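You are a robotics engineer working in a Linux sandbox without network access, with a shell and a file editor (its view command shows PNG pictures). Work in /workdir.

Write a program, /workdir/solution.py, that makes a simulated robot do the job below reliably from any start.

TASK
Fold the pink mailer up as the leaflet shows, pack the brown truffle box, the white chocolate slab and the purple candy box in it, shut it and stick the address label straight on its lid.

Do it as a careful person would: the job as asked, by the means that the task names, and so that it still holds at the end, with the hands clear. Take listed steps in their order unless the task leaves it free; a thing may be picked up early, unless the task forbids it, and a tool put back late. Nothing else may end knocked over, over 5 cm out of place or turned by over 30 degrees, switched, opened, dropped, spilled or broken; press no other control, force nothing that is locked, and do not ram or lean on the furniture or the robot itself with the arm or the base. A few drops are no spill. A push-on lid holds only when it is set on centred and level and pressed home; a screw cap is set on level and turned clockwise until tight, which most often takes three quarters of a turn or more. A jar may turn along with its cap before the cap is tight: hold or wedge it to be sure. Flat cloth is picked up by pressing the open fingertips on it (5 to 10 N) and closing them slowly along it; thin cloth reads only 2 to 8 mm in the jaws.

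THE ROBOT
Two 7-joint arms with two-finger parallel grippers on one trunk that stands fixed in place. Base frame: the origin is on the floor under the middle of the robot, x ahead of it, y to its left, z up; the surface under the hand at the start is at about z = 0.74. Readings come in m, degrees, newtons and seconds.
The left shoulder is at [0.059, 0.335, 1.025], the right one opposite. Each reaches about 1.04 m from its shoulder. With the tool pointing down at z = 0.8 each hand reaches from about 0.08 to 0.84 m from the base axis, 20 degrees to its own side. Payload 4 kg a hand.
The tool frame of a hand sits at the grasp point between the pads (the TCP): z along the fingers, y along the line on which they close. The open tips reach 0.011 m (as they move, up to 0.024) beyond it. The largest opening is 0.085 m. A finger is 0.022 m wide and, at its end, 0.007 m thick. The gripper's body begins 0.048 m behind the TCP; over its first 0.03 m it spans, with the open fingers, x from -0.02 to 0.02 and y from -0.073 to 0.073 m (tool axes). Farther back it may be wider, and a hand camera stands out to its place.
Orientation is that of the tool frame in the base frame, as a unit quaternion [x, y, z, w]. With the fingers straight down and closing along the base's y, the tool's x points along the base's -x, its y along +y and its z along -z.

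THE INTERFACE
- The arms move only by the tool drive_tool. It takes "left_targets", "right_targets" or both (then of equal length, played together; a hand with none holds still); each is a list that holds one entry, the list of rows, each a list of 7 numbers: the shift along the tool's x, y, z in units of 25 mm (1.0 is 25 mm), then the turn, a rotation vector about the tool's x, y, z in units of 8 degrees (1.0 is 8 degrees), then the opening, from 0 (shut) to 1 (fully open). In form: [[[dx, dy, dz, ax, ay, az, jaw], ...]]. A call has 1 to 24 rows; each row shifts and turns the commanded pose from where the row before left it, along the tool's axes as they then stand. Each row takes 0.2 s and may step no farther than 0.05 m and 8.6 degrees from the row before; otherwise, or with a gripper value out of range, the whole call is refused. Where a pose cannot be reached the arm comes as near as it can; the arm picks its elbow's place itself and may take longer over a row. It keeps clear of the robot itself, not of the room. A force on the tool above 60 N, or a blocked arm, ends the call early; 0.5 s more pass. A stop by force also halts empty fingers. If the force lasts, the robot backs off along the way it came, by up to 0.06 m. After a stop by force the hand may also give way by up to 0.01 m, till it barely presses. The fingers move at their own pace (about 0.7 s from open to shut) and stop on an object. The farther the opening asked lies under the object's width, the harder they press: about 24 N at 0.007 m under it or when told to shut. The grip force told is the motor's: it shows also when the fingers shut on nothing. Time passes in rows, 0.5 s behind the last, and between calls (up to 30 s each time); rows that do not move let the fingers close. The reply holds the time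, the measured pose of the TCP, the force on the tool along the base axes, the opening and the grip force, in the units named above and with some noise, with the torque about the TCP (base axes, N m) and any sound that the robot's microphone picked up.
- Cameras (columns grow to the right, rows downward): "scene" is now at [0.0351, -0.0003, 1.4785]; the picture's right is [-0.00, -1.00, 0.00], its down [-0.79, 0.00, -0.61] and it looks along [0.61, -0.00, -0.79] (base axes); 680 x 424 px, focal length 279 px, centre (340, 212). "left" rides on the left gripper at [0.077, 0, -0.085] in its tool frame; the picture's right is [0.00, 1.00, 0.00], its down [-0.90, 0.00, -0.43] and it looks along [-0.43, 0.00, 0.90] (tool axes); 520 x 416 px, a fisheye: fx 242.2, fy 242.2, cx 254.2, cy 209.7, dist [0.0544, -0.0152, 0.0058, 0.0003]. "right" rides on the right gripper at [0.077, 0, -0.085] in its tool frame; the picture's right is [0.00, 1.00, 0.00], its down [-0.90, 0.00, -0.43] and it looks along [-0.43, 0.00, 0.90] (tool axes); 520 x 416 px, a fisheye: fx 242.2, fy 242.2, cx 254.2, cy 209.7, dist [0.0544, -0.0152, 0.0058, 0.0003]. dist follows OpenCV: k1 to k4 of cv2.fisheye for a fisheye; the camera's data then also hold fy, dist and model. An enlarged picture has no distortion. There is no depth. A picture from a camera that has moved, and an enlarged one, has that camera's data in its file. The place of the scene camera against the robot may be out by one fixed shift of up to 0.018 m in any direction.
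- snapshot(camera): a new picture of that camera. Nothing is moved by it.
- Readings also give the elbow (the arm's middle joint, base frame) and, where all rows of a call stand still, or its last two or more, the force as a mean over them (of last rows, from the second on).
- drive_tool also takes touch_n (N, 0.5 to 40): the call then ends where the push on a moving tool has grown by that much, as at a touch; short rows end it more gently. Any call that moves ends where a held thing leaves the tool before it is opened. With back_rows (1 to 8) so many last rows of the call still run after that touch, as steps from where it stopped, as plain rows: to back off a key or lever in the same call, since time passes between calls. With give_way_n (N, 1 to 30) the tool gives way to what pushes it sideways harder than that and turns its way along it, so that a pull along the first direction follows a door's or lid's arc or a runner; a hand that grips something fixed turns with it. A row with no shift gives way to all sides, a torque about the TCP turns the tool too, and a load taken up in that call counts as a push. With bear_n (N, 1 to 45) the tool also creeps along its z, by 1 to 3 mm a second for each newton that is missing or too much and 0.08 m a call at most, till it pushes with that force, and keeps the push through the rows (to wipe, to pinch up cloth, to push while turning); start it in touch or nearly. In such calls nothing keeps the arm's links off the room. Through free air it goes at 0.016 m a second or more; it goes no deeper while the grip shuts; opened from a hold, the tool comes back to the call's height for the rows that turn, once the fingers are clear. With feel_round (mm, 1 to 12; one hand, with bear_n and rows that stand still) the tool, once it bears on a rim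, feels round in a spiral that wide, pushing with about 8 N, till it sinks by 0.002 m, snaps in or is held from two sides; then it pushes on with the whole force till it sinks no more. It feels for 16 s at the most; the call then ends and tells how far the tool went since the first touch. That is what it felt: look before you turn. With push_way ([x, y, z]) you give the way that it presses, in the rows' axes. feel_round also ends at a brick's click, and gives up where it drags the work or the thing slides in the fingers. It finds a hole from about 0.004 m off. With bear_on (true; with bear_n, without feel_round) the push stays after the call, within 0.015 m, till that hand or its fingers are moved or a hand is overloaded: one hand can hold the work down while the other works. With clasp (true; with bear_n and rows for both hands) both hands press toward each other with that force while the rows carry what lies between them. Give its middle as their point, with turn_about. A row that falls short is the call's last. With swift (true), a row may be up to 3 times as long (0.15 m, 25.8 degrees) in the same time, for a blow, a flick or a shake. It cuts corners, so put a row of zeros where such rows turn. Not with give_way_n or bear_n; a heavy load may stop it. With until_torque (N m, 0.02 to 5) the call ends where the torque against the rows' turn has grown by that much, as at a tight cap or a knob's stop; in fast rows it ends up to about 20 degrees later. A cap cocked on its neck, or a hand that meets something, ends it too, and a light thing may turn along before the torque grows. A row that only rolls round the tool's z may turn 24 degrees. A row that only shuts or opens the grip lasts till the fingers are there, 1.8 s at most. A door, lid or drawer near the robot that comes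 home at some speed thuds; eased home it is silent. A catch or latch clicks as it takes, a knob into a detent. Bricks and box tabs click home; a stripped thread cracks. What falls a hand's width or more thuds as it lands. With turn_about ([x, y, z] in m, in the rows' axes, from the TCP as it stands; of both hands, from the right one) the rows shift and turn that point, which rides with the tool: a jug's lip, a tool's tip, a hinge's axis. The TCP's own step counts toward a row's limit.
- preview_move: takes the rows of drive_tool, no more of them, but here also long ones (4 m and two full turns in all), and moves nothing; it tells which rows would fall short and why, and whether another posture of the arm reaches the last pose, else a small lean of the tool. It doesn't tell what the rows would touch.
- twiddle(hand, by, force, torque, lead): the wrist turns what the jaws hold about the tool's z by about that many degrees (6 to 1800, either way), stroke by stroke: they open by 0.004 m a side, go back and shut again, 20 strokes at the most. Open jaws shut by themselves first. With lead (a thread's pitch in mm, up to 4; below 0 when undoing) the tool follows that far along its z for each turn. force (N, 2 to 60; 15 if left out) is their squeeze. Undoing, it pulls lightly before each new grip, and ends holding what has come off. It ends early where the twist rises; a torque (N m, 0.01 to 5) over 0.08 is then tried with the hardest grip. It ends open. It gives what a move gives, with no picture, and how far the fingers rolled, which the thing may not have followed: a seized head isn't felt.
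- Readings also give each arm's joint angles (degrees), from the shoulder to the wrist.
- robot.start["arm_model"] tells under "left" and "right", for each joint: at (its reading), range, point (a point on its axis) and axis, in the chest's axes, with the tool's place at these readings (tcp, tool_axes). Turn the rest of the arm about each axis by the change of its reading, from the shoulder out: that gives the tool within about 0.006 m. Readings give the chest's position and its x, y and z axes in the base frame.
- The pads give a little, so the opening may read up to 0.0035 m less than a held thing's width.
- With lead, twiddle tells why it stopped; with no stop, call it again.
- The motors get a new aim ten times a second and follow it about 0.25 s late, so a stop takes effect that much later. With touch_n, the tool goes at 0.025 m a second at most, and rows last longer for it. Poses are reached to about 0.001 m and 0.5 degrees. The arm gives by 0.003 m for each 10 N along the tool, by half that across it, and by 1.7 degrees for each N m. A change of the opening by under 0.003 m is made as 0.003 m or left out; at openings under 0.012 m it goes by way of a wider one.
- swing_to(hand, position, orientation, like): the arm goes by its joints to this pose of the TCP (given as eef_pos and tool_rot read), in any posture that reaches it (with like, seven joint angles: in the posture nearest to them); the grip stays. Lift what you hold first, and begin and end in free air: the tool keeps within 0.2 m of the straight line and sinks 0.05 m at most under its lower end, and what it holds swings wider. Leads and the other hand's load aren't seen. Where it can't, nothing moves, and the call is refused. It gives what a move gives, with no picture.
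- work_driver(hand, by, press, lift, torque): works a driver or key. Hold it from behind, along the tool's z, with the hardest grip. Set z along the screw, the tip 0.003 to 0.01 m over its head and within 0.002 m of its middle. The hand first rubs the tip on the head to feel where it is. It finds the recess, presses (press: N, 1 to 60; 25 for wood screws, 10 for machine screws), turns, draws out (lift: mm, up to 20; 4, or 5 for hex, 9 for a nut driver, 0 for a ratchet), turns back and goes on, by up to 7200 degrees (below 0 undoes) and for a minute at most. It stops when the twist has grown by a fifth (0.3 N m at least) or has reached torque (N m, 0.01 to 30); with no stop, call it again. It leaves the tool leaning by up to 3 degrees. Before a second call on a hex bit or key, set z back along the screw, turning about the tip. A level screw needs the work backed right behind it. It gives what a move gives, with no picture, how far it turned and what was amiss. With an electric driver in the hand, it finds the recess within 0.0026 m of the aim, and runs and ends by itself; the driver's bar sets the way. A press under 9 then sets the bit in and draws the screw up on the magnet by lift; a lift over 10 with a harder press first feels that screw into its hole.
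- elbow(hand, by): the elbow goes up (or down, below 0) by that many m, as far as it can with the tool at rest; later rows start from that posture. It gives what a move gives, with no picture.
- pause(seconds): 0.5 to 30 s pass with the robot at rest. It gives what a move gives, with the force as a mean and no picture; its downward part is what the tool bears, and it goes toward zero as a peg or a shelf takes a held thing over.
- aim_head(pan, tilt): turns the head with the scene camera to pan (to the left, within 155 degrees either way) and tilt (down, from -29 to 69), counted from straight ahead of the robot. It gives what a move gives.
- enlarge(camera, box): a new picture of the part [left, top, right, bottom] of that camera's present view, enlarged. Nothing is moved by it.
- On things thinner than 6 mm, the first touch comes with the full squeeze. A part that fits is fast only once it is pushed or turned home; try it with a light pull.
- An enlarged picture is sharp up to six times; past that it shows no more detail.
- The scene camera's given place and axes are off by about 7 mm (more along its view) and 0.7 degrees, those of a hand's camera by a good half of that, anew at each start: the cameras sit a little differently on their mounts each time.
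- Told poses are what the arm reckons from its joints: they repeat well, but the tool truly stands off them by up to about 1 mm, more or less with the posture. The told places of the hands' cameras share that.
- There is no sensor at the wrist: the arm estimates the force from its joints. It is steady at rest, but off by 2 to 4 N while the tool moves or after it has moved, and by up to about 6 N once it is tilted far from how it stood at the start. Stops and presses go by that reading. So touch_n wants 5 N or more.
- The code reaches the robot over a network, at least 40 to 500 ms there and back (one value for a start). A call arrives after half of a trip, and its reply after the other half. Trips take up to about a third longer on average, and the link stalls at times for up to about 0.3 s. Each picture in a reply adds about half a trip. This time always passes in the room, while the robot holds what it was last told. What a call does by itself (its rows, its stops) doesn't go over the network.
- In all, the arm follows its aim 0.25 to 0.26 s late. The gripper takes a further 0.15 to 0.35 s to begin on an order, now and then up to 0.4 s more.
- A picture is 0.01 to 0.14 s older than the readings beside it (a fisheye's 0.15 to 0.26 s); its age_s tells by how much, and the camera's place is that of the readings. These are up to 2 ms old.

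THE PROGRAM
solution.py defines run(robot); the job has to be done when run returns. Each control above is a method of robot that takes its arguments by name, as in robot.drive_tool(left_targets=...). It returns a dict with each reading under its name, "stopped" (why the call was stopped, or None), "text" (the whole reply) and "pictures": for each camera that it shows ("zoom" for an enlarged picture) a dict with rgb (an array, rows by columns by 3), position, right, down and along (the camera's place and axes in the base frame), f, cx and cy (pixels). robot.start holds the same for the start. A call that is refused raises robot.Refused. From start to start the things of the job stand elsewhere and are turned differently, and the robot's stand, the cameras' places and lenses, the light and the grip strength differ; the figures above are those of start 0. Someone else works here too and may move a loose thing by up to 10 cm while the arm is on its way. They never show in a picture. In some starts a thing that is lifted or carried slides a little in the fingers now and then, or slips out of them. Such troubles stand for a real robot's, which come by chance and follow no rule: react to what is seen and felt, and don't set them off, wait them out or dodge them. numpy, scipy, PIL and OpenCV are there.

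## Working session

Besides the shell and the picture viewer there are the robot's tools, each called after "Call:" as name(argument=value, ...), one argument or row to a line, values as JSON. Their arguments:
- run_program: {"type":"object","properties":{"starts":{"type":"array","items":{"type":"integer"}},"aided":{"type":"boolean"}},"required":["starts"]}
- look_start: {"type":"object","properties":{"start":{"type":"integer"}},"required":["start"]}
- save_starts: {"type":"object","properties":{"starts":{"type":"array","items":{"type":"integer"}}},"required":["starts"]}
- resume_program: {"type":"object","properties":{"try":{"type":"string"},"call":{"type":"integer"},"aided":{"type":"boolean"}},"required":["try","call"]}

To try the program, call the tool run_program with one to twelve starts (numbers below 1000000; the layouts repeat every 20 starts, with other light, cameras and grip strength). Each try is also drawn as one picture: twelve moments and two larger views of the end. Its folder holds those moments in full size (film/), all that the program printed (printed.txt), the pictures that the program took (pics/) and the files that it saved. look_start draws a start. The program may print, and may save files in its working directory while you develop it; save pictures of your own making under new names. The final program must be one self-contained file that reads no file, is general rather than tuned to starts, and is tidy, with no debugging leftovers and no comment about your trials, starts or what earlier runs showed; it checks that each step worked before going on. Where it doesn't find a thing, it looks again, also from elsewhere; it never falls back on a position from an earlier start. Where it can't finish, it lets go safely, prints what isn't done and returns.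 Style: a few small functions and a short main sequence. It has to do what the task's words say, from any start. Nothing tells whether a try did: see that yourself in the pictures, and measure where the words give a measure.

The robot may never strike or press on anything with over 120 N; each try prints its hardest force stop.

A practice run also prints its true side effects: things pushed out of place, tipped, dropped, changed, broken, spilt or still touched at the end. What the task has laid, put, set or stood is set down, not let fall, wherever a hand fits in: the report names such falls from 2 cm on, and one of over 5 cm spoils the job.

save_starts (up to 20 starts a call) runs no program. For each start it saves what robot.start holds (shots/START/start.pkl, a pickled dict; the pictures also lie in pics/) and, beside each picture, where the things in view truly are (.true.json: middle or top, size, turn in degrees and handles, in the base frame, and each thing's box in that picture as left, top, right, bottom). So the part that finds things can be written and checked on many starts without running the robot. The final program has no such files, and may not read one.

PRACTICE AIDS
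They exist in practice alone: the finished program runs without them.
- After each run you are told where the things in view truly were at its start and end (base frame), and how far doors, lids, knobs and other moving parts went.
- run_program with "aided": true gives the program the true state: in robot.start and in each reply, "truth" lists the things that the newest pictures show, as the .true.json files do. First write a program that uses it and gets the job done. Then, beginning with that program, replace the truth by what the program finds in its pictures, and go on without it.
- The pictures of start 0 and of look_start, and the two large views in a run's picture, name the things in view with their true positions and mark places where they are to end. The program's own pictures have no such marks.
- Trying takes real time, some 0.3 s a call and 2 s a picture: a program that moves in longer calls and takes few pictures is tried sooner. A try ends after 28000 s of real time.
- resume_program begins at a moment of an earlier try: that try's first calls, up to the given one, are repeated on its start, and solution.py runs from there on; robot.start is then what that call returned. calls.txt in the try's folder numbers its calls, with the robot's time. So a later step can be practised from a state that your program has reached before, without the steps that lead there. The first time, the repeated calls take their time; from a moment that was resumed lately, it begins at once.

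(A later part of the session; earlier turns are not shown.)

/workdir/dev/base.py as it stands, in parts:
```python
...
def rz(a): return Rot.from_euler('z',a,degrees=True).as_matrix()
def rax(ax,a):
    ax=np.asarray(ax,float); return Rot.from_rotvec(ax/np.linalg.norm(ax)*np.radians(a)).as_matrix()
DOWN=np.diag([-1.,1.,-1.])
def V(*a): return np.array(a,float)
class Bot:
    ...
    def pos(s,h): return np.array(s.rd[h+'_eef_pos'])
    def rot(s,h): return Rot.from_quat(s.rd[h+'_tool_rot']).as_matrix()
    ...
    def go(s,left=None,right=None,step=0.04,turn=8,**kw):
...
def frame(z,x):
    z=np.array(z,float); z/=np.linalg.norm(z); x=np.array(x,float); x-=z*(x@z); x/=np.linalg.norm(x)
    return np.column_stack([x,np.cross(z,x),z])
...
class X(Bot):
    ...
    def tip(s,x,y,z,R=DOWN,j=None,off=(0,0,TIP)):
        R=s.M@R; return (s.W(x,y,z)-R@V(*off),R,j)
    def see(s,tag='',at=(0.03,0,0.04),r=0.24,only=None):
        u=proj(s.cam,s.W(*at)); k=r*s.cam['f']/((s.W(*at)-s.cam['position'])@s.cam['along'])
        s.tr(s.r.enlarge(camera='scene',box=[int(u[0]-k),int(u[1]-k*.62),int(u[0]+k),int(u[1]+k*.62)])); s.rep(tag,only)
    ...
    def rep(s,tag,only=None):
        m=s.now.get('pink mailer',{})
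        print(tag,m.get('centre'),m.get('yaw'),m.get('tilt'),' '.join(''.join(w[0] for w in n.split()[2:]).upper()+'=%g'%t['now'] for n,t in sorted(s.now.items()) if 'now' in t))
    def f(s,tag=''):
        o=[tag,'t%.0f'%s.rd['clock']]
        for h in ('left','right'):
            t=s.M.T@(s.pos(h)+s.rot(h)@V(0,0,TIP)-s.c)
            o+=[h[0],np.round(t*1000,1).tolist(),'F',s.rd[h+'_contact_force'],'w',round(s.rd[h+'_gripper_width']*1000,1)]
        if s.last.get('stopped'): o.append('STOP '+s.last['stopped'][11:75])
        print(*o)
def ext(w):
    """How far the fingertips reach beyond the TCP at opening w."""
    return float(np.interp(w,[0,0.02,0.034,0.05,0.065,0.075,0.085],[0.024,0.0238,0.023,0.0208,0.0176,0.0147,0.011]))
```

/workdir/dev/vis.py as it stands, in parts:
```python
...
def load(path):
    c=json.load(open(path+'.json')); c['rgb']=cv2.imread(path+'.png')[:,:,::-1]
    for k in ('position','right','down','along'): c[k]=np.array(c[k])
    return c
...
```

Call:
run_program(
  starts=[4],
  aided=true,
)

```text
start 4: the program ran to its end; ended at 82 s after 38 calls; force stops 0; side effects: gift mailer is still touched; picture: runs/016_start4/film.png
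truly, at the start (base frame, m): pink mailer middle [0.465, -0.02, 0.749], turned -90.0 degrees; brown truffle box middle [0.53, 0.318, 0.757], turned -133.0 degrees; pink mailer inside top [0.469, -0.02, 0.751], turned -90.0 degrees; white chocolate slab middle [0.688, 0.226, 0.756], turned 98.0 degrees; purple candy box middle [0.64, 0.358, 0.757], turned 137.0 degrees; address label middle [0.513, -0.34, 0.824], turned -90.0 degrees; pink mailer right back ear middle [0.552, -0.135, 0.749], turned to 0.0 degrees (shut 90.0, open 0.0); pink mailer right outer wall middle [0.465, -0.145, 0.749], turned to 0.0 degrees (shut 90.0, open 0.0); pink mailer right wall top middle [0.465, -0.18, 0.749], turned to -0.0 degrees (shut 90.0, open 0.0); pink mailer right inner wall middle [0.465, -0.214, 0.749], turned to -0.0 degrees (shut 90.0, open 0.0); pink mailer right lid wing middle [0.64, -0.125, 0.749], turned to 0.0 degrees (shut 90.0, open 0.0); pink mailer back wall middle [0.553, -0.02, 0.749], turned to -0.0 degrees (shut 90.0, open 0.0); label feeder middle [0.571, -0.34, 0.785], turned -90.0 degrees; pink mailer right front ear middle [0.378, -0.135, 0.749], turned to -0.0 degrees (shut 90.0, open 0.0); parcel board middle [0.56, -0.02, 0.744], turned -90.0 degrees; pink mailer lid middle [0.639, -0.02, 0.749], turned to 0.0 degrees (shut 90.0, open 0.0)
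truly, at the end (base frame, m): pink mailer middle [0.467, -0.021, 0.749], turned -89.0 degrees; brown truffle box middle [0.53, 0.318, 0.757], turned -133.0 degrees; pink mailer inside top [0.471, -0.021, 0.751], turned -89.0 degrees; white chocolate slab middle [0.688, 0.226, 0.756], turned 98.0 degrees; purple candy box middle [0.64, 0.358, 0.757], turned 137.0 degrees; address label middle [0.513, -0.34, 0.824], turned -90.0 degrees; pink mailer left outer wall middle [0.465, 0.104, 0.749], turned to 0.0 degrees (shut 90.0, open 0.0); pink mailer front wall middle [0.379, -0.022, 0.749], turned to 0.0 degrees (shut 90.0, open 0.0); pink mailer left wall top middle [0.465, 0.139, 0.75], turned to -0.0 degrees (shut 90.0, open 0.0); pink mailer left front ear middle [0.379, 0.093, 0.749], turned to 0.0 degrees (shut 90.0, open 0.0); pink mailer left back ear middle [0.552, 0.095, 0.749], turned to 0.0 degrees (shut 90.0, open 0.0); pink mailer right outer wall middle [0.468, -0.146, 0.75], turned to 0.0 degrees (shut 90.0, open 0.0); pink mailer right front ear middle [0.381, -0.137, 0.749], turned to -0.0 degrees (shut 90.0, open 0.0); pink mailer back wall middle [0.555, -0.02, 0.749], turned to 0.0 degrees (shut 90.0, open 0.0); parcel board middle [0.56, -0.02, 0.744], turned -90.0 degrees; pink mailer left inner wall middle [0.464, 0.173, 0.75], turned to -0.0 degrees (shut 90.0, open 0.0)
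truly, parts that move: pink mailer right back ear turns from 90 (shut) to 0 (open) degrees: 0 at the start, 0 to 0 on the way, -0 at the end; pink mailer right outer wall turns from 90 (shut) to 0 (open) degrees: 0 at the start, 0 to 0.1 on the way, 0 at the end; pink mailer right wall top turns from 90 (shut) to 0 (open) degrees: -0 at the start, -0 to -0 on the way, -0 at the end; pink mailer right inner wall turns from 90 (shut) to 0 (open) degrees: -0 at the start, -0 to -0 on the way, -0 at the end; pink mailer right lid wing turns from 90 (shut) to 0 (open) degrees: 0 at the start, 0 to 0 on the way, 0 at the end; pink mailer back wall turns from 90 (shut) to 0 (open) degrees: -0 at the start, -0 to -0 on the way, 0 at the end; pink mailer right front ear turns from 90 (shut) to 0 (open) degrees: -0 at the start, -0 to -0 on the way, -0 at the end; pink mailer lid turns from 90 (shut) to 0 (open) degrees: 0 at the start, 0 to 0 on the way, 0 at the end
press t14 l [-10.3, 54.9, 6.8] F [-7.0, 3.4, 29.1] w 0.0 r [-84.1, -30.2, -1.3] F [-1.1, -1.0, -1.7] w 85.3
down [-127.3  -29.5    0.7] [-0.3, -0.5, 0.0] 0.0853 [-6.7, 3.2, 29.0]
push [-118.3  -30.5    0.3] [-10.2, 0.9, 0.3] 0.0853 [-6.7, 3.4, 28.7]
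 [0.465, -0.02, 0.749] -90.0 0 BW=0 FW=0 LBE=0 LFE=0 LIW=-0 LOW=0 LWT=-0 RFE=-0 ROW=-0
10 [-116.1  -31.7    9.3] [-7.7, -1.3, -1.7] 0.0856 [-6.1, 2.3, 28.2]
10 [0.467, -0.02, 0.749] -89.0 0 BW=0 FW=8.3 LBE=0 LFE=0 LIW=-0 LOW=0 LWT=-0 RFE=-0 ROW=0.1
20 [-108.4  -29.8   20.5] [-0.4, -0.2, -1.7] 0.0853 [-5.9, 2.1, 28.0]
20 [0.467, -0.02, 0.749] -89.0 0 BW=0 FW=0 LBE=0 LFE=0 LIW=-0 LOW=0 LWT=-0 RFE=-0 ROW=0.1
30 [-104.1  -30.4   30.5] [0.0, -1.0, -1.2] 0.0853 [-6.1, 1.9, 27.6]
30 [0.467, -0.02, 0.749] -89.0 0 BW=0 FW=0 LBE=0 LFE=0 LIW=-0 LOW=0 LWT=-0 RFE=-0 ROW=0.1
40 [-98.9 -30.   39.5] [-1.2, 0.8, -0.5] 0.0853 [-5.9, 2.0, 28.3]
40 [0.467, -0.02, 0.749] -89.0 0 BW=0 FW=0 LBE=0 LFE=0 LIW=-0 LOW=0 LWT=-0 RFE=0 ROW=0.1
-0.075 [-75.9 -29.9  35.1] [-1.1, -0.2, -1.2] 0.0853 [-5.7, 2.0, 28.2]
-0.075 [0.467, -0.02, 0.749] -89.0 0 BW=0 FW=0 LBE=0 LFE=0 LIW=-0 LOW=0 LWT=-0 RFE=0 ROW=0.1
off [0.467, -0.02, 0.749] -89.0 0 BW=0 FW=0 LBE=0 LFE=0 LIW=-0 LOW=0 LWT=-0 RFE=0 ROW=0.1
-0.06 [-64.5 -29.9  34.1] [-8.6, -1.7, 1.6] 0.0853 [-2.2, 0.2, 25.6]
-0.06 [0.467, -0.02, 0.749] -89.0 0 BW=0 FW=0 LBE=0 LFE=0 LIW=-0 LOW=0 LWT=-0 RFE=0 ROW=0.1
off [0.467, -0.02, 0.749] -89.0 0 BW=0 FW=0 LBE=0 LFE=0 LIW=-0 LOW=0 LWT=-0 RFE=0 ROW=0.1
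-0.045 [-45.3 -30.2  34.6] [-0.3, -1.5, -2.2] 0.0853 [-3.4, -1.1, 25.1]
-0.045 [0.467, -0.02, 0.749] -89.0 0 BW=0 FW=0 LBE=0 LFE=0 LIW=-0 LOW=0 LWT=-0 RFE=0 ROW=0.1
off [0.467, -0.02, 0.749] -89.0 0 BW=0 FW=0 LBE=0 LFE=0 LIW=-0 LOW=0 LWT=-0 RFE=0 ROW=0.1
-0.03 [-43.1 -29.7  32.8] [-23.9, -2.2, 5.1] 0.0853 [12.4, -3.0, 22.3]
-0.03 [0.467, -0.02, 0.749] -90.0 0 BW=0 FW=0 LBE=0 LFE=0 LIW=-0 LOW=0 LWT=-0 RFE=-0 ROW=0.1
off [0.467, -0.02, 0.749] -90.0 0 BW=0 FW=0 LBE=0 LFE=0 LIW=-0 LOW=0 LWT=-0 RFE=-0 ROW=0.1
-0.02 [-20.6 -29.9  34.5] [-2.7, -1.6, 0.2] 0.0853 [2.4, 0.6, 24.5]
-0.02 [0.467, -0.02, 0.749] -90.0 0 BW=0 FW=0 LBE=0 LFE=0 LIW=-0 LOW=0 LWT=-0 RBE=-0 ROW=0.1
off [0.467, -0.02, 0.749] -89.0 0 BW=0 FW=0 LBE=0 LFE=0 LIW=-0 LOW=0 LWT=-0 RFE=-0 ROW=0.1
later [0.467, -0.021, 0.749] -89.0 0 BW=0 FW=0 LBE=0 LFE=0 LIW=-0 LOW=0 LWT=-0 RFE=-0 ROW=0
```

```bash
cd /workdir; cat > dev/e.py <<'E'
def run(robot):
    b=X(robot)
    RL=rax([0,1,0],25)@rz(180)@DOWN
    RR=rax([0,1,0],-8)@rz(90)@DOWN   # tool y = -X
    w=0.045; J=w/0.085
    off=(0,w/2,ext(w))
    b.go(left=[b.tip(0.05,0.2,0.2,rz(90)@DOWN,0),b.tip(0.05,0.2,0.2,RL,0)],right=[b.tip(-0.1,-0.1,0.2,rz(a)@DOWN,J) for a in (0,-90,-180,-270)])
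    P=lambda x,z:b.tip(x,-0.03,z,RR,J,off)
    b.go(left=[b.tip(0.038,-0.03,0.015,RL)],right=[P(-0.126,0.008)])
    b.go(left=[b.tip(0.038,-0.03,-0.005,RL)],step=0.005); b.f('press')
    def g(t): print(t,np.round(1000*(b.pos('right')+b.rot('right')@V(*off)-b.c),1),b.rd['right_contact_force'],b.rd['right_gripper_width'],b.rd['left_contact_force'])
    sm=dict(at=(-0.07,0.04,0.03),r=0.06)
    z0=0.0002
    b.go(right=[P(-0.126,z0)],step=0.002); g('down')
    b.go(right=[P(-0.108,z0)],step=0.005); g('push'); b.see('',**sm)
    L=0.108-0.0565
    def arc(a): a=np.radians(a); return P(-0.0565-L*np.cos(a),z0+0.054*np.sin(a))
    for a in (20,40):
        b.go(right=[arc(a-15),arc(a-10),arc(a-5),arc(a)]); g(a); b.see(a,**sm)
    for x in (-0.075,-0.06,-0.045,-0.03):
        b.go(right=[P(x,0.035)],step=0.01); g(x); b.see(x,**sm)
        b.go(right=[P(x-0.035,0.035)],step=0.01); b.see('off',**sm)
    robot.pause(seconds=30); b.see('later')
E
cat dev/base.py dev/e.py > solution.py
```

```text
(no output)
```

Call:
run_program(
  starts=[4],
  aided=true,
)

```text
start 4: the program ran to its end; ended at 75 s after 30 calls; force stops 0; side effects: gift mailer is still touched; picture: runs/017_start4/film.png
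truly, at the start (base frame, m): pink mailer middle [0.465, -0.02, 0.749], turned -90.0 degrees; brown truffle box middle [0.53, 0.318, 0.757], turned -133.0 degrees; pink mailer inside top [0.469, -0.02, 0.751], turned -90.0 degrees; white chocolate slab middle [0.688, 0.226, 0.756], turned 98.0 degrees; purple candy box middle [0.64, 0.358, 0.757], turned 137.0 degrees; address label middle [0.513, -0.34, 0.824], turned -90.0 degrees; pink mailer right back ear middle [0.552, -0.135, 0.749], turned to 0.0 degrees (shut 90.0, open 0.0); pink mailer right outer wall middle [0.465, -0.145, 0.749], turned to 0.0 degrees (shut 90.0, open 0.0); pink mailer right wall top middle [0.465, -0.18, 0.749], turned to -0.0 degrees (shut 90.0, open 0.0); pink mailer right inner wall middle [0.465, -0.214, 0.749], turned to -0.0 degrees (shut 90.0, open 0.0); pink mailer right lid wing middle [0.64, -0.125, 0.749], turned to 0.0 degrees (shut 90.0, open 0.0); pink mailer back wall middle [0.553, -0.02, 0.749], turned to -0.0 degrees (shut 90.0, open 0.0); label feeder middle [0.571, -0.34, 0.785], turned -90.0 degrees; pink mailer right front ear middle [0.378, -0.135, 0.749], turned to -0.0 degrees (shut 90.0, open 0.0); parcel board middle [0.56, -0.02, 0.744], turned -90.0 degrees; pink mailer lid middle [0.639, -0.02, 0.749], turned to 0.0 degrees (shut 90.0, open 0.0)
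truly, at the end (base frame, m): pink mailer middle [0.477, -0.021, 0.749], turned -90.0 degrees; brown truffle box middle [0.53, 0.318, 0.757], turned -133.0 degrees; pink mailer inside top [0.481, -0.021, 0.751], turned -90.0 degrees; white chocolate slab middle [0.688, 0.226, 0.756], turned 98.0 degrees; purple candy box middle [0.64, 0.358, 0.757], turned 137.0 degrees; address label middle [0.513, -0.34, 0.824], turned -90.0 degrees; parcel board middle [0.56, -0.02, 0.744], turned -90.0 degrees; pink mailer back wall middle [0.565, -0.021, 0.75], turned to 0.1 degrees (shut 90.0, open 0.0); pink mailer front wall middle [0.39, -0.021, 0.756], turned to 11.7 degrees (shut 90.0, open 0.0); pink mailer right back ear middle [0.564, -0.136, 0.75], turned to 0.1 degrees (shut 90.0, open 0.0); pink mailer right front ear middle [0.391, -0.136, 0.756], turned to 0.0 degrees (shut 90.0, open 0.0); pink mailer right outer wall middle [0.477, -0.146, 0.75], turned to 0.3 degrees (shut 90.0, open 0.0); pink mailer right wall top middle [0.478, -0.181, 0.75], turned to 0.0 degrees (shut 90.0, open 0.0); pink mailer lid middle [0.651, -0.02, 0.75], turned to -0.1 degrees (shut 90.0, open 0.0); pink mailer left back ear middle [0.563, 0.094, 0.75], turned to 0.1 degrees (shut 90.0, open 0.0); pink mailer left front ear middle [0.39, 0.094, 0.756], turned to 0.0 degrees (shut 90.0, open 0.0)
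truly, parts that move: pink mailer right back ear turns from 90 (shut) to 0 (open) degrees: 0 at the start, 0 to 0.2 on the way, 0.1 at the end; pink mailer right outer wall turns from 90 (shut) to 0 (open) degrees: 0 at the start, 0 to 0.9 on the way, 0.3 at the end; pink mailer right wall top turns from 90 (shut) to 0 (open) degrees: -0 at the start, -0 to -0 on the way, 0 at the end; pink mailer right inner wall turns from 90 (shut) to 0 (open) degrees: -0 at the start, -0 to -0 on the way, -0 at the end; pink mailer right lid wing turns from 90 (shut) to 0 (open) degrees: 0 at the start, 0 to 0.1 on the way, 0.1 at the end; pink mailer back wall turns from 90 (shut) to 0 (open) degrees: -0 at the start, -0 to 5.5 on the way, 0.1 at the end; pink mailer right front ear turns from 90 (shut) to 0 (open) degrees: -0 at the start, -0 to -0 on the way, 0 at the end; pink mailer lid turns from 90 (shut) to 0 (open) degrees: 0 at the start, -0.1 to 0 on the way, -0.1 at the end
press t15 l [38.2, -28.5, 6.7] F [-4.0, 3.0, 20.4] w 0.0 r [-103.9, -30.4, 8.7] F [0.5, 0.2, -2.1] w 45.2
down [-126.7  -30.1    1. ] [0.0, 2.3, 1.1] 0.0452 [-3.7, 2.7, 20.3]
push [-116.1  -31.1    0.8] [-11.7, -0.4, 2.6] 0.0473 [-1.9, 1.3, 18.7]
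 [0.466, -0.02, 0.749] -90.0 0 BW=0 FW=-0 LFE=0 L=-0 RBE=0.1 RFE=0 RLW=0 ROW=0 RWT=-0
20 [-112.8  -32.1   17. ] [-11.6, -0.6, -2.4] 0.0467 [0.0, -0.6, 17.6]
20 [0.469, -0.021, 0.752] -90.0 2 BW=2.5 FW=7.9 LFE=0 L=-0 RBE=0.1 RFE=0 RLW=0 ROW=0.2 RWT=-0
40 [-105.9  -31.8   33. ] [-14.8, -0.5, -1.6] 0.0476 [2.8, -1.0, 16.6]
40 [0.472, -0.021, 0.755] -90.0 5 BW=5.5 FW=14.8 LFE=0 L=-0 RBE=0.1 RFE=0 RLW=0 ROW=0.9 RWT=0
-0.075 [-75.6 -30.2  35. ] [-1.0, 0.8, 0.5] 0.0455 [0.2, -1.2, 17.3]
-0.075 [0.477, -0.021, 0.749] -90.0 0 BW=0.1 FW=11.7 LBE=0.1 LFE=0 L=-0.1 RBE=0.2 RFE=0 ROW=0.3 RWT=0
off [0.477, -0.021, 0.749] -90.0 0 BW=0.1 FW=11.7 LBE=0.1 LFE=0 L=-0.1 RBE=0.2 RFE=0 ROW=0.3 RWT=0
-0.06 [-61.3 -30.3  35.2] [-2.1, -1.1, -0.9] 0.0455 [-0.1, -1.2, 17.3]
-0.06 [0.477, -0.021, 0.749] -90.0 0 BW=0.1 FW=11.7 LBE=0.1 LFE=0 L=-0.1 RBE=0.2 RFE=0 ROW=0.3 RWT=0
off [0.477, -0.021, 0.749] -90.0 0 BW=0.1 FW=11.7 LBE=0.1 LFE=0 L=-0.1 RBE=0.2 RFE=0 ROW=0.3 RWT=0
-0.045 [-46.3 -30.6  35. ] [-1.5, 0.7, -1.0] 0.0455 [-0.1, -1.4, 17.4]
-0.045 [0.477, -0.021, 0.749] -90.0 0 BW=0.1 FW=11.7 LBE=0.1 L=-0.1 RBE=0.2 RFE=0 RLW=0.1 ROW=0.3 RWT=0
off [0.477, -0.021, 0.749] -90.0 0 BW=0.1 FW=11.7 LBE=0.1 LFE=0 L=-0.1 RBE=0.2 RFE=0 ROW=0.3 RWT=0
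-0.03 [-33.3 -29.9  34.6] [-5.1, -0.4, -1.6] 0.0452 [2.2, -3.2, 17.1]
-0.03 [0.477, -0.021, 0.749] -90.0 0 BW=0.1 FW=11.7 LBE=0.1 L=-0.1 RBE=0.2 RFE=0 RLW=0.1 ROW=0.3 RWT=0
off [0.477, -0.021, 0.749] -90.0 0 BW=0.1 FW=11.7 LBE=0.1 LFE=0 L=-0.1 RBE=0.2 RFE=0 ROW=0.3 RWT=0
later [0.477, -0.021, 0.749] -90.0 0 BW=0.1 FW=11.7 LBE=0.1 LFE=0 L=-0.1 RBE=0.1 RFE=0 ROW=0.3 RWT=0
```

```bash
cd /workdir
cat > dev/e.py <<'E'
def run(robot):
    b=X(robot)
    RL=rax([0,1,0],35)@rz(180)@DOWN
    RR=rax([0,1,0],-8)@rz(90)@DOWN   # tool y = -X
    w=0.045; J=w/0.085
    off=(0,w/2,ext(w))
    b.go(left=[b.tip(0.05,0.2,0.2,rz(90)@DOWN,0),b.tip(0.05,0.2,0.2,RL,0)],right=[b.tip(-0.1,-0.1,0.2,rz(a)@DOWN,J) for a in (0,-90,-180,-270)])
    P=lambda x,z:b.tip(x,-0.03,z,RR,J,off)
    b.go(left=[b.tip(-0.01,-0.03,0.015,RL)],right=[P(-0.126,0.008)])
    b.go(left=[b.tip(-0.01,-0.03,-0.008,RL)],step=0.005); b.f('press')
    def g(t): print(t,np.round(1000*(b.pos('right')+b.rot('right')@V(*off)-b.c),1),b.rd['right_contact_force'],b.rd['right_gripper_width'],b.rd['left_contact_force'])
    sm=dict(at=(-0.07,0.04,0.03),r=0.06)
    z0=0.0002
    b.go(right=[P(-0.126,z0)],step=0.002); g('down')
    b.go(right=[P(-0.108,z0)],step=0.005); g('push'); b.see('',**sm)
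    L=0.108-0.0565
    def arc(a): a=np.radians(a); return P(-0.0565-L*np.cos(a),z0+0.054*np.sin(a))
    for a in (20,40):
        b.go(right=[arc(a-15),arc(a-10),arc(a-5),arc(a)]); g(a); b.see(a,**sm)
    b.go(right=[P(-0.135,0.035)],step=0.01); b.see('off',**sm)
    RR=rax([0,1,0],-15)@rz(0)@DOWN; J=0; off=(-0.011,0,0.024)
    b.go(right=[b.tip(-0.15,-0.1,0.1,rz(a)@DOWN,0) for a in (-270,-180,-90,0)])
    b.go(right=[P(-0.135,0.1),P(-0.135,0.005)])
    for x,z in ((-0.11,0.008),(-0.09,0.02),(-0.075,0.03),(-0.06,0.035),(-0.045,0.035),(-0.03,0.035)):
        b.go(right=[P(x,z)],step=0.01); g(x); b.see(x,**sm)
        b.go(right=[P(x-0.03,z)],step=0.01); b.see('off',**sm)
    robot.pause(seconds=30); b.see('later')
E
cat dev/base.py dev/e.py > solution.py
```

```text
(no output)
```

Call:
run_program(
  starts=[4],
  aided=true,
)

```text
start 4: the program ran to its end; ended at 97 s after 43 calls; force stops 0; side effects: gift mailer is still touched; picture: runs/018_start4/film.png
truly, at the start (base frame, m): pink mailer middle [0.465, -0.02, 0.749], turned -90.0 degrees; brown truffle box middle [0.53, 0.318, 0.757], turned -133.0 degrees; pink mailer inside top [0.469, -0.02, 0.751], turned -90.0 degrees; white chocolate slab middle [0.688, 0.226, 0.756], turned 98.0 degrees; purple candy box middle [0.64, 0.358, 0.757], turned 137.0 degrees; address label middle [0.513, -0.34, 0.824], turned -90.0 degrees; pink mailer right back ear middle [0.552, -0.135, 0.749], turned to 0.0 degrees (shut 90.0, open 0.0); pink mailer right outer wall middle [0.465, -0.145, 0.749], turned to 0.0 degrees (shut 90.0, open 0.0); pink mailer right wall top middle [0.465, -0.18, 0.749], turned to -0.0 degrees (shut 90.0, open 0.0); pink mailer right inner wall middle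 [0.465, -0.214, 0.749], turned to -0.0 degrees (shut 90.0, open 0.0); pink mailer right lid wing middle [0.64, -0.125, 0.749], turned to 0.0 degrees (shut 90.0, open 0.0); pink mailer back wall middle [0.553, -0.02, 0.749], turned to -0.0 degrees (shut 90.0, open 0.0); label feeder middle [0.571, -0.34, 0.785], turned -90.0 degrees; pink mailer right front ear middle [0.378, -0.135, 0.749], turned to -0.0 degrees (shut 90.0, open 0.0); parcel board middle [0.56, -0.02, 0.744], turned -90.0 degrees; pink mailer lid middle [0.639, -0.02, 0.749], turned to 0.0 degrees (shut 90.0, open 0.0)
truly, at the end (base frame, m): pink mailer middle [0.473, -0.022, 0.749], turned -90.0 degrees; brown truffle box middle [0.53, 0.318, 0.757], turned -133.0 degrees; pink mailer inside top [0.477, -0.022, 0.751], turned -90.0 degrees; white chocolate slab middle [0.688, 0.226, 0.756], turned 98.0 degrees; purple candy box middle [0.64, 0.358, 0.757], turned 137.0 degrees; address label middle [0.513, -0.34, 0.823], turned -90.0 degrees; pink mailer front wall middle [0.387, -0.021, 0.76], turned to 19.8 degrees (shut 90.0, open 0.0); pink mailer back wall middle [0.561, -0.022, 0.75], turned to 0.1 degrees (shut 90.0, open 0.0); pink mailer right front ear middle [0.388, -0.136, 0.76], turned to 0.0 degrees (shut 90.0, open 0.0); parcel board middle [0.56, -0.02, 0.744], turned -90.0 degrees; pink mailer right outer wall middle [0.472, -0.147, 0.75], turned to 0.1 degrees (shut 90.0, open 0.0); pink mailer right back ear middle [0.559, -0.137, 0.75], turned to 0.1 degrees (shut 90.0, open 0.0); pink mailer right wall top middle [0.472, -0.181, 0.75], turned to -0.0 degrees (shut 90.0, open 0.0); pink mailer left front ear middle [0.388, 0.093, 0.76], turned to -0.0 degrees (shut 90.0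, open 0.0); pink mailer left outer wall middle [0.473, 0.103, 0.75], turned to 0.3 degrees (shut 90.0, open 0.0); pink mailer right inner wall middle [0.472, -0.216, 0.75], turned to -0.0 degrees (shut 90.0, open 0.0)
truly, parts that move: pink mailer right back ear turns from 90 (shut) to 0 (open) degrees: 0 at the start, 0 to 0.1 on the way, 0.1 at the end; pink mailer right outer wall turns from 90 (shut) to 0 (open) degrees: 0 at the start, 0 to 0.1 on the way, 0.1 at the end; pink mailer right wall top turns from 90 (shut) to 0 (open) degrees: -0 at the start, -0 to -0 on the way, -0 at the end; pink mailer right inner wall turns from 90 (shut) to 0 (open) degrees: -0 at the start, -0 to -0 on the way, -0 at the end; pink mailer right lid wing turns from 90 (shut) to 0 (open) degrees: 0 at the start, 0 to 0 on the way, 0 at the end; pink mailer back wall turns from 90 (shut) to 0 (open) degrees: -0 at the start, -0 to 0.1 on the way, 0.1 at the end; pink mailer right front ear turns from 90 (shut) to 0 (open) degrees: -0 at the start, -0 to -0 on the way, 0 at the end; pink mailer lid turns from 90 (shut) to 0 (open) degrees: 0 at the start, 0 to 0 on the way, 0 at the end
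press t16 l [-9.6, -28.8, 8.3] F [-6.2, 4.8, 28.9] w 0.0 r [-104.3, -30.0, 8.7] F [0.6, 0.3, -1.5] w 45.2
down [-126.8  -29.9    0.9] [-0.6, 0.6, -1.5] 0.0452 [-6.0, 4.8, 28.9]
push [-117.3  -29.7    0.6] [-13.9, 1.0, 1.2] 0.0473 [-5.5, 4.3, 28.6]
 [0.465, -0.02, 0.749] -90.0 0 BW=0 FW=0 LFE=0 LOW=0 RBE=0 RFE=0 RIW=-0 ROW=0 RWT=-0
20 [-113.7  -30.8   16.7] [-12.8, 1.9, -2.6] 0.0473 [-4.3, 3.1, 28.5]
20 [0.466, -0.02, 0.749] -90.0 0 BW=0 FW=14.9 LFE=0 LOW=0 RBE=0 RFE=0 RIW=-0 ROW=0 RWT=-0
40 [-105.7  -30.6   34.7] [-14.7, -1.0, 1.4] 0.0476 [-3.8, 2.7, 27.9]
40 [0.466, -0.02, 0.749] -90.0 0 BW=0 FW=33.4 LFE=0 LOW=0 RBE=0 RFE=0 RIW=-0 ROW=0 RWT=-0
off [0.466, -0.02, 0.749] -90.0 0 BW=0 FW=11.8 LFE=0 LOW=0 RBE=0 RFE=0 RIW=-0 ROW=0 RWT=-0
-0.11 [-114.1  -29.9    7.7] [-6.4, -2.1, 0.0] 0.0 [-3.5, 2.1, 28.0]
-0.11 [0.467, -0.021, 0.749] -90.0 0 BW=0 FW=13.8 LFE=0 LOW=0 RBE=0 RFE=0 RIW=-0 ROW=0 RWT=-0
off [0.467, -0.021, 0.749] -90.0 0 BW=0 FW=13.8 LFE=0 LOW=0 RBE=0 RFE=0 RIW=-0 ROW=0 RWT=-0
-0.09 [-93.4 -29.9  20.4] [-7.4, -1.3, 1.3] 0.0 [-3.3, 1.9, 27.9]
-0.09 [0.467, -0.021, 0.749] -90.0 0 BW=0 FW=45.1 LFE=0 LOW=0 RBE=0 RFE=0 RIW=-0 ROW=0 RWT=-0
off [0.467, -0.021, 0.749] -90.0 0 BW=0 FW=20.4 LFE=0 LOW=0 RBE=0 RFE=0 RIW=-0 ROW=0 RWT=-0
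-0.075 [-76.3 -30.5  29.8] [-0.7, -1.2, -2.4] 0.0 [3.0, 0.1, 26.8]
-0.075 [0.473, -0.021, 0.749] -90.0 0 BW=0.1 FW=19.9 LFE=0 LOW=0.3 RBE=0.1 RFE=0 RIW=-0 ROW=0.1 RWT=-0
off [0.473, -0.021, 0.749] -90.0 0 BW=0.1 FW=19.9 LFE=0 LOW=0.3 RBE=0.1 RFE=0 RIW=-0 ROW=0.1 RWT=-0
-0.06 [-61.  -30.2  35.1] [-0.8, 1.5, -0.7] 0.0 [2.9, 0.2, 26.9]
-0.06 [0.473, -0.021, 0.749] -90.0 0 BW=0.1 FW=19.9 LFE=0 LOW=0.3 RBE=0.1 RFE=0 RIW=-0 ROW=0.1 RWT=-0
off [0.473, -0.021, 0.749] -90.0 0 BW=0.1 FW=19.9 LFE=0 LOW=0.3 RBE=0.1 RFE=0 RIW=-0 ROW=0.1 RWT=-0
-0.045 [-46.  -30.   35.1] [-1.6, -1.6, -0.7] 0.0 [2.8, 0.2, 26.7]
-0.045 [0.473, -0.021, 0.749] -90.0 0 BW=0.1 FW=19.9 LFE=0 LOW=0.3 RBE=0.1 RFE=0 RIW=-0 ROW=0.1 RWT=-0
off [0.473, -0.021, 0.749] -90.0 0 BW=0.1 FW=19.9 LFE=0 LOW=0.3 RBE=0.1 RFE=0 RIW=-0 ROW=0.1 RWT=-0
-0.03 [-30.6 -30.6  35.6] [-1.5, 0.6, -0.3] 0.0 [2.6, 0.1, 26.8]
-0.03 [0.473, -0.021, 0.749] -90.0 0 BW=0.1 FW=19.9 LFE=0 LOW=0.3 RBE=0.1 RFE=0 RIW=-0 ROW=0.1 RWT=-0
off [0.473, -0.021, 0.749] -90.0 0 BW=0.1 FW=19.9 LFE=0 LOW=0.3 RBE=0.1 RFE=0 RIW=-0 ROW=0.1 RWT=-0
later [0.473, -0.022, 0.749] -90.0 0 BW=0.1 FW=19.8 LFE=-0 LOW=0.3 RBE=0.1 RFE=0 RIW=-0 ROW=0.1 RWT=-0
```

```bash
cd /workdir; python3 - <<'E'
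s=open('dev/e.py').read()
i=s.index("    RR=rax([0,1,0],-15)@rz(0)")
s=s[:i]+'''    b.go(left=[b.tip(-0.01,-0.03,0.03,RL),b.tip(0.035,0.05,0.03,RL),b.tip(0.035,0.05,-0.008,RL)],step=0.01)
    b.go(right=[b.tip(-0.15,-0.1,0.1,rz(a)@DOWN,0) for a in (-270,-180,-90,0)])
    def Q(a,r=0.045):
        lean=float(np.interp(a,[0,60,110,150],[15,10,0,0])); t=np.radians(a)
        R=rax([0,1,0],-lean)@DOWN
        return b.tip(-0.0565-r*np.cos(t)-0.0015*np.sin(t),-0.05,max(0.005,0.0015+r*np.sin(t)),R,0,(-0.009,0,0.023))
    b.go(right=[b.tip(-0.15,-0.05,0.1,DOWN,0),b.tip(-0.15,-0.05,0.02,DOWN,0),Q(4,0.075),Q(5,0.062)])
    last=5
    for a in (60,90,110,130,150,165):
        b.go(right=[Q(x,np.interp(x,[5,30],[0.062,0.045])) for x in np.arange(last,a+1,5)]); b.f(a); b.see(a,**sm)
        last=a-50
        b.go(right=[Q(x,np.interp(x,[5,30],[0.062,0.045])) for x in np.arange(a,last-1,-5)]); b.see('off',**sm)
    robot.pause(seconds=30); b.see('later')
'''
s=s.replace("g('down')","").replace("g('push'); b.see('',**sm)","").replace("g(a); b.see(a,**sm)\n    b.go(right=[P(-0.135","\n    b.go(right=[P(-0.135")
open('dev/e.py','w').write(s)
s=open('dev/base.py').read()
s=s.replace("for n,t in sorted(s.now.items()) if 'now' in t))","for n,t in sorted(s.now.items()) if abs(t.get('now',0))>0.9))")
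open('dev/base.py','w').write(s)
E
cat dev/base.py dev/e.py > solution.py
```

```text
(no output)
```

Call:
run_program(
  starts=[4],
  aided=true,
)

```text
start 4: the program ran to its end; ended at 121 s after 41 calls; force stops 0; side effects: gift mailer is still touched; gift mailer front is still touched; picture: runs/019_start4/film.png
truly, at the start (base frame, m): pink mailer middle [0.465, -0.02, 0.749], turned -90.0 degrees; brown truffle box middle [0.53, 0.318, 0.757], turned -133.0 degrees; pink mailer inside top [0.469, -0.02, 0.751], turned -90.0 degrees; white chocolate slab middle [0.688, 0.226, 0.756], turned 98.0 degrees; purple candy box middle [0.64, 0.358, 0.757], turned 137.0 degrees; address label middle [0.513, -0.34, 0.824], turned -90.0 degrees; pink mailer right back ear middle [0.552, -0.135, 0.749], turned to 0.0 degrees (shut 90.0, open 0.0); pink mailer right outer wall middle [0.465, -0.145, 0.749], turned to 0.0 degrees (shut 90.0, open 0.0); pink mailer right wall top middle [0.465, -0.18, 0.749], turned to -0.0 degrees (shut 90.0, open 0.0); pink mailer right inner wall middle [0.465, -0.214, 0.749], turned to -0.0 degrees (shut 90.0, open 0.0); pink mailer right lid wing middle [0.64, -0.125, 0.749], turned to 0.0 degrees (shut 90.0, open 0.0); pink mailer back wall middle [0.553, -0.02, 0.749], turned to -0.0 degrees (shut 90.0, open 0.0); label feeder middle [0.571, -0.34, 0.785], turned -90.0 degrees; pink mailer right front ear middle [0.378, -0.135, 0.749], turned to -0.0 degrees (shut 90.0, open 0.0); parcel board middle [0.56, -0.02, 0.744], turned -90.0 degrees; pink mailer lid middle [0.639, -0.02, 0.749], turned to 0.0 degrees (shut 90.0, open 0.0)
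truly, at the end (base frame, m): pink mailer middle [0.473, -0.024, 0.749], turned -87.0 degrees; brown truffle box middle [0.53, 0.318, 0.757], turned -133.0 degrees; pink mailer inside top [0.477, -0.024, 0.751], turned -87.0 degrees; white chocolate slab middle [0.688, 0.226, 0.756], turned 98.0 degrees; purple candy box middle [0.64, 0.358, 0.757], turned 137.0 degrees; address label middle [0.514, -0.34, 0.823], turned -90.0 degrees; pink mailer front wall middle [0.424, -0.027, 0.78], turned to 104.2 degrees (shut 90.0, open 0.0); pink mailer back wall middle [0.561, -0.019, 0.749], turned to 0.1 degrees (shut 90.0, open 0.0); parcel board middle [0.561, -0.02, 0.744], turned -90.0 degrees; pink mailer right front ear middle [0.42, -0.14, 0.781], turned to -24.7 degrees (shut 90.0, open 0.0); pink mailer left back ear middle [0.552, 0.095, 0.75], turned to 0.1 degrees (shut 90.0, open 0.0); pink mailer left outer wall middle [0.465, 0.1, 0.749], turned to 0.0 degrees (shut 90.0, open 0.0); pink mailer right outer wall middle [0.48, -0.149, 0.75], turned to 0.1 degrees (shut 90.0, open 0.0); pink mailer left wall top middle [0.463, 0.135, 0.75], turned to -0.0 degrees (shut 90.0, open 0.0); pink mailer left front ear middle [0.407, 0.085, 0.781], turned to -24.7 degrees (shut 90.0, open 0.0); pink mailer lid middle [0.647, -0.014, 0.75], turned to -0.1 degrees (shut 90.0, open 0.0)
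truly, parts that move: pink mailer right back ear turns from 90 (shut) to 0 (open) degrees: 0 at the start, 0 to 0 on the way, 0 at the end; pink mailer right outer wall turns from 90 (shut) to 0 (open) degrees: 0 at the start, 0 to 0.3 on the way, 0.1 at the end; pink mailer right wall top turns from 90 (shut) to 0 (open) degrees: -0 at the start, -0 to -0 on the way, -0 at the end; pink mailer right inner wall turns from 90 (shut) to 0 (open) degrees: -0 at the start, -0 to -0 on the way, -0 at the end; pink mailer right lid wing turns from 90 (shut) to 0 (open) degrees: 0 at the start, 0 to 0 on the way, 0 at the end; pink mailer back wall turns from 90 (shut) to 0 (open) degrees: -0 at the start, -0 to 0.1 on the way, 0.1 at the end; pink mailer right front ear turns from 90 (shut) to 0 (open) degrees: -0 at the start, -33.1 to -0 on the way, -24.7 at the end; pink mailer lid turns from 90 (shut) to 0 (open) degrees: 0 at the start, -0.1 to 0 on the way, -0.1 at the end
press t15 l [-9.8, -29.7, 8.3] F [-5.5, 3.3, 29.4] w 0.0 r [-104.2, -30.7, 8.3] F [0.0, 0.9, -1.3] w 45.2
off [0.466, -0.02, 0.749] -90.0 0 FW=11.1
60 t44 l [38.0, 49.5, 8.2] F [-1.1, 0.6, 27.6] w 0.0 r [-92.7, -50.2, 38.2] F [-5.0, -2.1, -0.6] w 0.0
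60 [0.472, -0.024, 0.749] -87.0 0 FW=55.8
off [0.472, -0.024, 0.749] -87.0 0 FW=26.9
90 t53 l [38.3, 49.4, 8.2] F [-0.5, 0.2, 27.5] w 0.0 r [-69.5, -49.8, 45.9] F [-4.2, 0.1, -1.0] w 0.0
90 [0.472, -0.024, 0.749] -87.0 0 FW=80
off [0.472, -0.024, 0.749] -87.0 0 FW=44
110 t61 l [38.4, 49.2, 8.2] F [0.0, -0.4, 27.1] w 0.0 r [-53.7, -49.7, 43.6] F [-6.0, 1.8, 2.9] w 0.0
110 [0.472, -0.024, 0.749] -87.0 0 FW=97.6
off [0.472, -0.024, 0.749] -87.0 0 FW=58.1
130 t69 l [38.6, 49.1, 8.2] F [0.0, -0.4, 27.1] w 0.0 r [-39.4, -49.5, 36.5] F [-4.3, -0.5, 3.6] w 0.0
130 [0.472, -0.024, 0.749] -87.0 0 FW=119.7
off [0.472, -0.024, 0.749] -87.0 0 FW=73.5
150 t77 l [38.6, 49.0, 8.2] F [0.4, -0.6, 26.9] w 0.0 r [-29.4, -49.5, 27.9] F [-6.0, 0.0, 8.2] w 0.0
150 [0.472, -0.024, 0.749] -87.0 0 FW=139.3 LFE=-8.3 RFE=-8.3
off [0.472, -0.024, 0.749] -87.0 0 FW=89.2 LFE=-1 RFE=-1
165 t85 l [38.6, 48.8, 8.1] F [1.0, -0.6, 26.7] w 0.0 r [-25.9, -49.7, 22.9] F [-10.0, -4.7, 24.1] w 0.0
165 [0.472, -0.024, 0.749] -87.0 0 FW=149 LFE=-33.1 RFE=-33.1
off [0.472, -0.024, 0.749] -87.0 0 FW=104.3 LFE=-24.8 RFE=-24.8
later [0.473, -0.024, 0.749] -87.0 0 FW=104.2 LFE=-24.7 RFE=-24.7
```

```bash
cd /workdir
cat > dev/kin.py <<'E'
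import pickle, numpy as np
from scipy.spatial.transform import Rotation as Rot
AM=pickle.load(open('/workdir/shots/0/start.pkl','rb'))['arm_model']
CH=np.array([0,0,1.0249])
def rod(a,t):
    K=np.array([[0,-a[2],a[1]],[a[2],0,-a[0]],[-a[1],a[0],0]]); return np.eye(3)+np.sin(t)*K+(1-np.cos(t))*K@K
def fk(h,q):
    m=AM[h]; R=np.eye(3); t=np.zeros(3); P=[];A=[]
    for p,a,q0,qi in zip(np.array(m['point']),np.array(m['axis']),m['at'],q):
        a=a/np.linalg.norm(a); P.append(R@p+t+CH); A.append(R@a)
        Q=rod(a,np.radians(qi-q0)); t=t+R@(p-Q@p); R=R@Q
    return R@np.array(m['tcp'])+t+CH, R@np.array(m['tool_axes']).T, np.array(P), np.array(A)
def ik(h,p,R,q,it=60,null=True):
    q=np.array(q,float); lo,hi=np.array(AM[h]['range']).T
    for _ in range(it):
        c,Rc,P,A=fk(h,q)
        e=np.r_[p-c,0.3*Rot.from_matrix(R@Rc.T).as_rotvec()]
        J=np.vstack([np.cross(A,c-P).T,0.3*A.T])
        Ji=J.T@np.linalg.inv(J@J.T+1e-4*np.eye(6)); d=Ji@e
        if null:
            m=np.minimum(q-lo,hi-q); g=np.where(m<25,(25-m)/25,0)*np.sign((lo+hi)/2-q)*0.05
            d+=(np.eye(7)-Ji@J)@g
        q=np.clip(q+np.degrees(d*min(1,0.2/(np.abs(d).max()+1e-9))),lo,hi)
        if np.linalg.norm(e)<2e-4 and _>3: break
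    return q,np.linalg.norm(e)
E
cat > dev/geo.py <<'E'
def hand_boxes(w):
    e=ext(w); f=w/0.085; B=[]
    def box(x0,x1,y0,y1,z0,z1): B.append((V((x0+x1)/2,(y0+y1)/2,(z0+z1)/2),np.eye(3),np.abs(V(x1-x0,y1-y0,z1-z0))/2))
    def link(hx,a,b,r):
        d=V(0,b[0]-a[0],b[1]-a[1]); L=np.linalg.norm(d)
        B.append((V(0,(a[0]+b[0])/2,(a[1]+b[1])/2),frame(d,[1,0,0]),V(hx,r,L/2+r)))
    for s in (1,-1):
        box(-.011,.011,s*w/2,s*(w/2+.0065),e-.0375,e); box(-.008,.008,s*w/2,s*(w/2+.0125),e-.04,e-.007)
        box(-.014,.014,s*(w/2+.002),s*(w/2+.028),e-.054,e-.04)
        k=(s*(.056+.009*f**.6),-.063-.025*f)
        link(.014,(s*(w/2+.024),e-.049),k,.0065); link(.019,(s*(w/2+.0075),e-.044),(s*.013,-.079),.006); link(.008,k,(s*.031,-.085),.007)
    box(-.02,.02,-.04,.04,-.1,-.065); box(-.015,.015,-.022,.022,-.07,-.049)
    for a in (0,45): 
        B.append((V(0,0,-.15),rz(a),V(.034,.034,.05))); B.append((V(0,0,-.28),rz(a),V(.04,.04,.08)))
    box(-.056,-.03,-.016,.016,-.121,-.083); box(.06,.097,-.014,.014,-.117,-.083); box(.03,.07,-.006,.006,-.127,-.1); box(.03,.078,-.046,.046,-.17,-.135)
    return B
_g=np.array([(x,y,z) for x in (-1,0,1) for y in (-1,0,1) for z in (-1,-.5,0,.5,1)],float)
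def world_boxes(p,R,w): return [(p+R@c,R@Q,s) for c,Q,s in hand_boxes(w)]
def box_pts(B): return np.vstack([c+(_g*s)@Q.T for c,Q,s in B])
def box_dist(B,P):
    best=9
    for c,Q,s in B:
        d=np.abs((P-c)@Q)-s; best=min(best,(np.linalg.norm(np.maximum(d,0),axis=1)+np.minimum(d.max(1),0)).min())
    return best
def clearance(A,B): return min(box_dist(A,box_pts(B)),box_dist(B,box_pts(A)))
E
python3 - <<'E'
import sys; sys.path.insert(0,'dev')
exec(open('dev/base.py').read()); from kin import *
def path(h,poses,q):
    for tag,tip,R in poses:
        p=np.array(tip)-R@V(0,0,0.024)
        c,Rc,_,_=fk(h,q); rv=Rot.from_matrix(Rc.T@R).as_rotvec()
        for t in np.linspace(0,1,12)[1:]:
            q,e=ik(h,c+(p-c)*t,Rc@Rot.from_rotvec(rv*t).as_matrix(),q,it=15)
        print('  ',tag,np.round(q).astype(int),'err %.4f'%e,'elbow',np.round(fk(h,q)[2][3],2))
    return q
for roll in (0,180):
    print('left roll',roll); q=AM['left']['at']
    L=lambda a:rax([1,0,0],-a)@rz(roll)@DOWN
    path('left',[('',(0.5,.25,.9),rz(roll/2)@DOWN),('0',(0.52,.24,.76),L(0)),('45',(0.52,.24,.76),L(45)),('80',(0.52,.2,.84),L(80)),('75',(0.52,.03,.8),L(75)),('40',(0.52,0,.8),L(40)),('0',(0.52,-.04,.79),L(0)),('-40',(0.52,-.04,.79),L(-40))],q)
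    print('right roll',-roll); q=AM['right']['at']
    L=lambda a:rax([1,0,0],a)@rz(roll)@DOWN
    path('right',[('',(0.5,-.15,.9),rz(-roll/2)@DOWN),('0',(0.52,-.17,.76),L(0)),('45',(0.52,-.17,.76),L(45)),('55',(0.52,-.06,.76),L(55)),('30',(0.52,.14,.76),L(30))],q)
E
```

```text
left roll 0
    [-15  31 -38  96  21  60 150] err 0.0000 elbow [0.27 0.39 1.39]
   0 [ -8  45 -29 100  31  43 142] err 0.0000 elbow [0.35 0.38 1.32]
   45 [-54  81 -70  98  36  47 165] err 0.0000 elbow [0.3  0.67 1.1 ]
   80 [-60 116 -99  90  41  65 166] err 0.0000 elbow [0.24 0.67 0.85]
   75 [-43 113 -89  98  51  39 156] err 0.0000 elbow [0.34 0.61 0.87]
   40 [-24  74 -74  99  55  35 122] err 0.0000 elbow [0.43 0.5  1.15]
   0 [ 14  64 -57  71  52  72 109] err 0.0000 elbow [0.43 0.25 1.22]
   -40 [ 54  93 -29   2  60 117 142] err 0.0751 elbow [ 0.31 -0.01  1.01]
right roll 0
    [  0  34 -35  90  21  62 140] err 0.0000 elbow [ 0.29 -0.34  1.38]
   0 [  2  47 -28  97  29  44 136] err 0.0000 elbow [ 0.36 -0.33  1.32]
   45 [-45  77 -66 101  32  37 162] err 0.0000 elbow [ 0.34 -0.63  1.13]
   55 [-39  89 -72 101  44  30 151] err 0.0000 elbow [ 0.38 -0.6   1.04]
   30 [  7  66 -53  83  41  32 119] err 0.0000 elbow [ 0.44 -0.29  1.2 ]
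left roll 180
    [  0  27 -15  97   8  58  72] err 0.0000 elbow [0.25 0.34 1.4 ]
   0 [ 17  41   9 101 -10  38  -2] err 0.0000 elbow [0.33 0.25 1.34]
   45 [-33  57 -25  99 -32  46  43] err 0.0000 elbow [0.35 0.53 1.26]
   80 [-45  75 -36  91 -39  66  52] err 0.0000 elbow [0.34 0.62 1.14]
   75 [-30  79 -44  99 -50  40  59] err 0.0000 elbow [0.41 0.54 1.11]
   40 [ -1  49 -24 100 -44  31  25] err 0.0000 elbow [0.38 0.34 1.3 ]
   0 [ 47  51  16  72 -14  59 -29] err 0.0000 elbow [0.29 0.1  1.29]
   -40 [ 52  88  32   2  -4 117 -43] err 0.0270 elbow [0.33 0.   1.04]
right roll -180
    [ 12  30 -15  91   9  60  60] err 0.0000 elbow [ 0.27 -0.29  1.39]
   0 [ 25  43   9  98  -9  40 -11] err 0.0000 elbow [ 0.32 -0.21  1.33]
   45 [-29  58 -30 102 -33  38  38] err 0.0000 elbow [ 0.37 -0.5   1.25]
   55 [-26  67 -40 102 -40  29  43] err 0.0000 elbow [ 0.41 -0.5   1.19]
   30 [ 28  54  -9  84 -36  31  -3] err 0.0000 elbow [ 0.36 -0.17  1.28]
```

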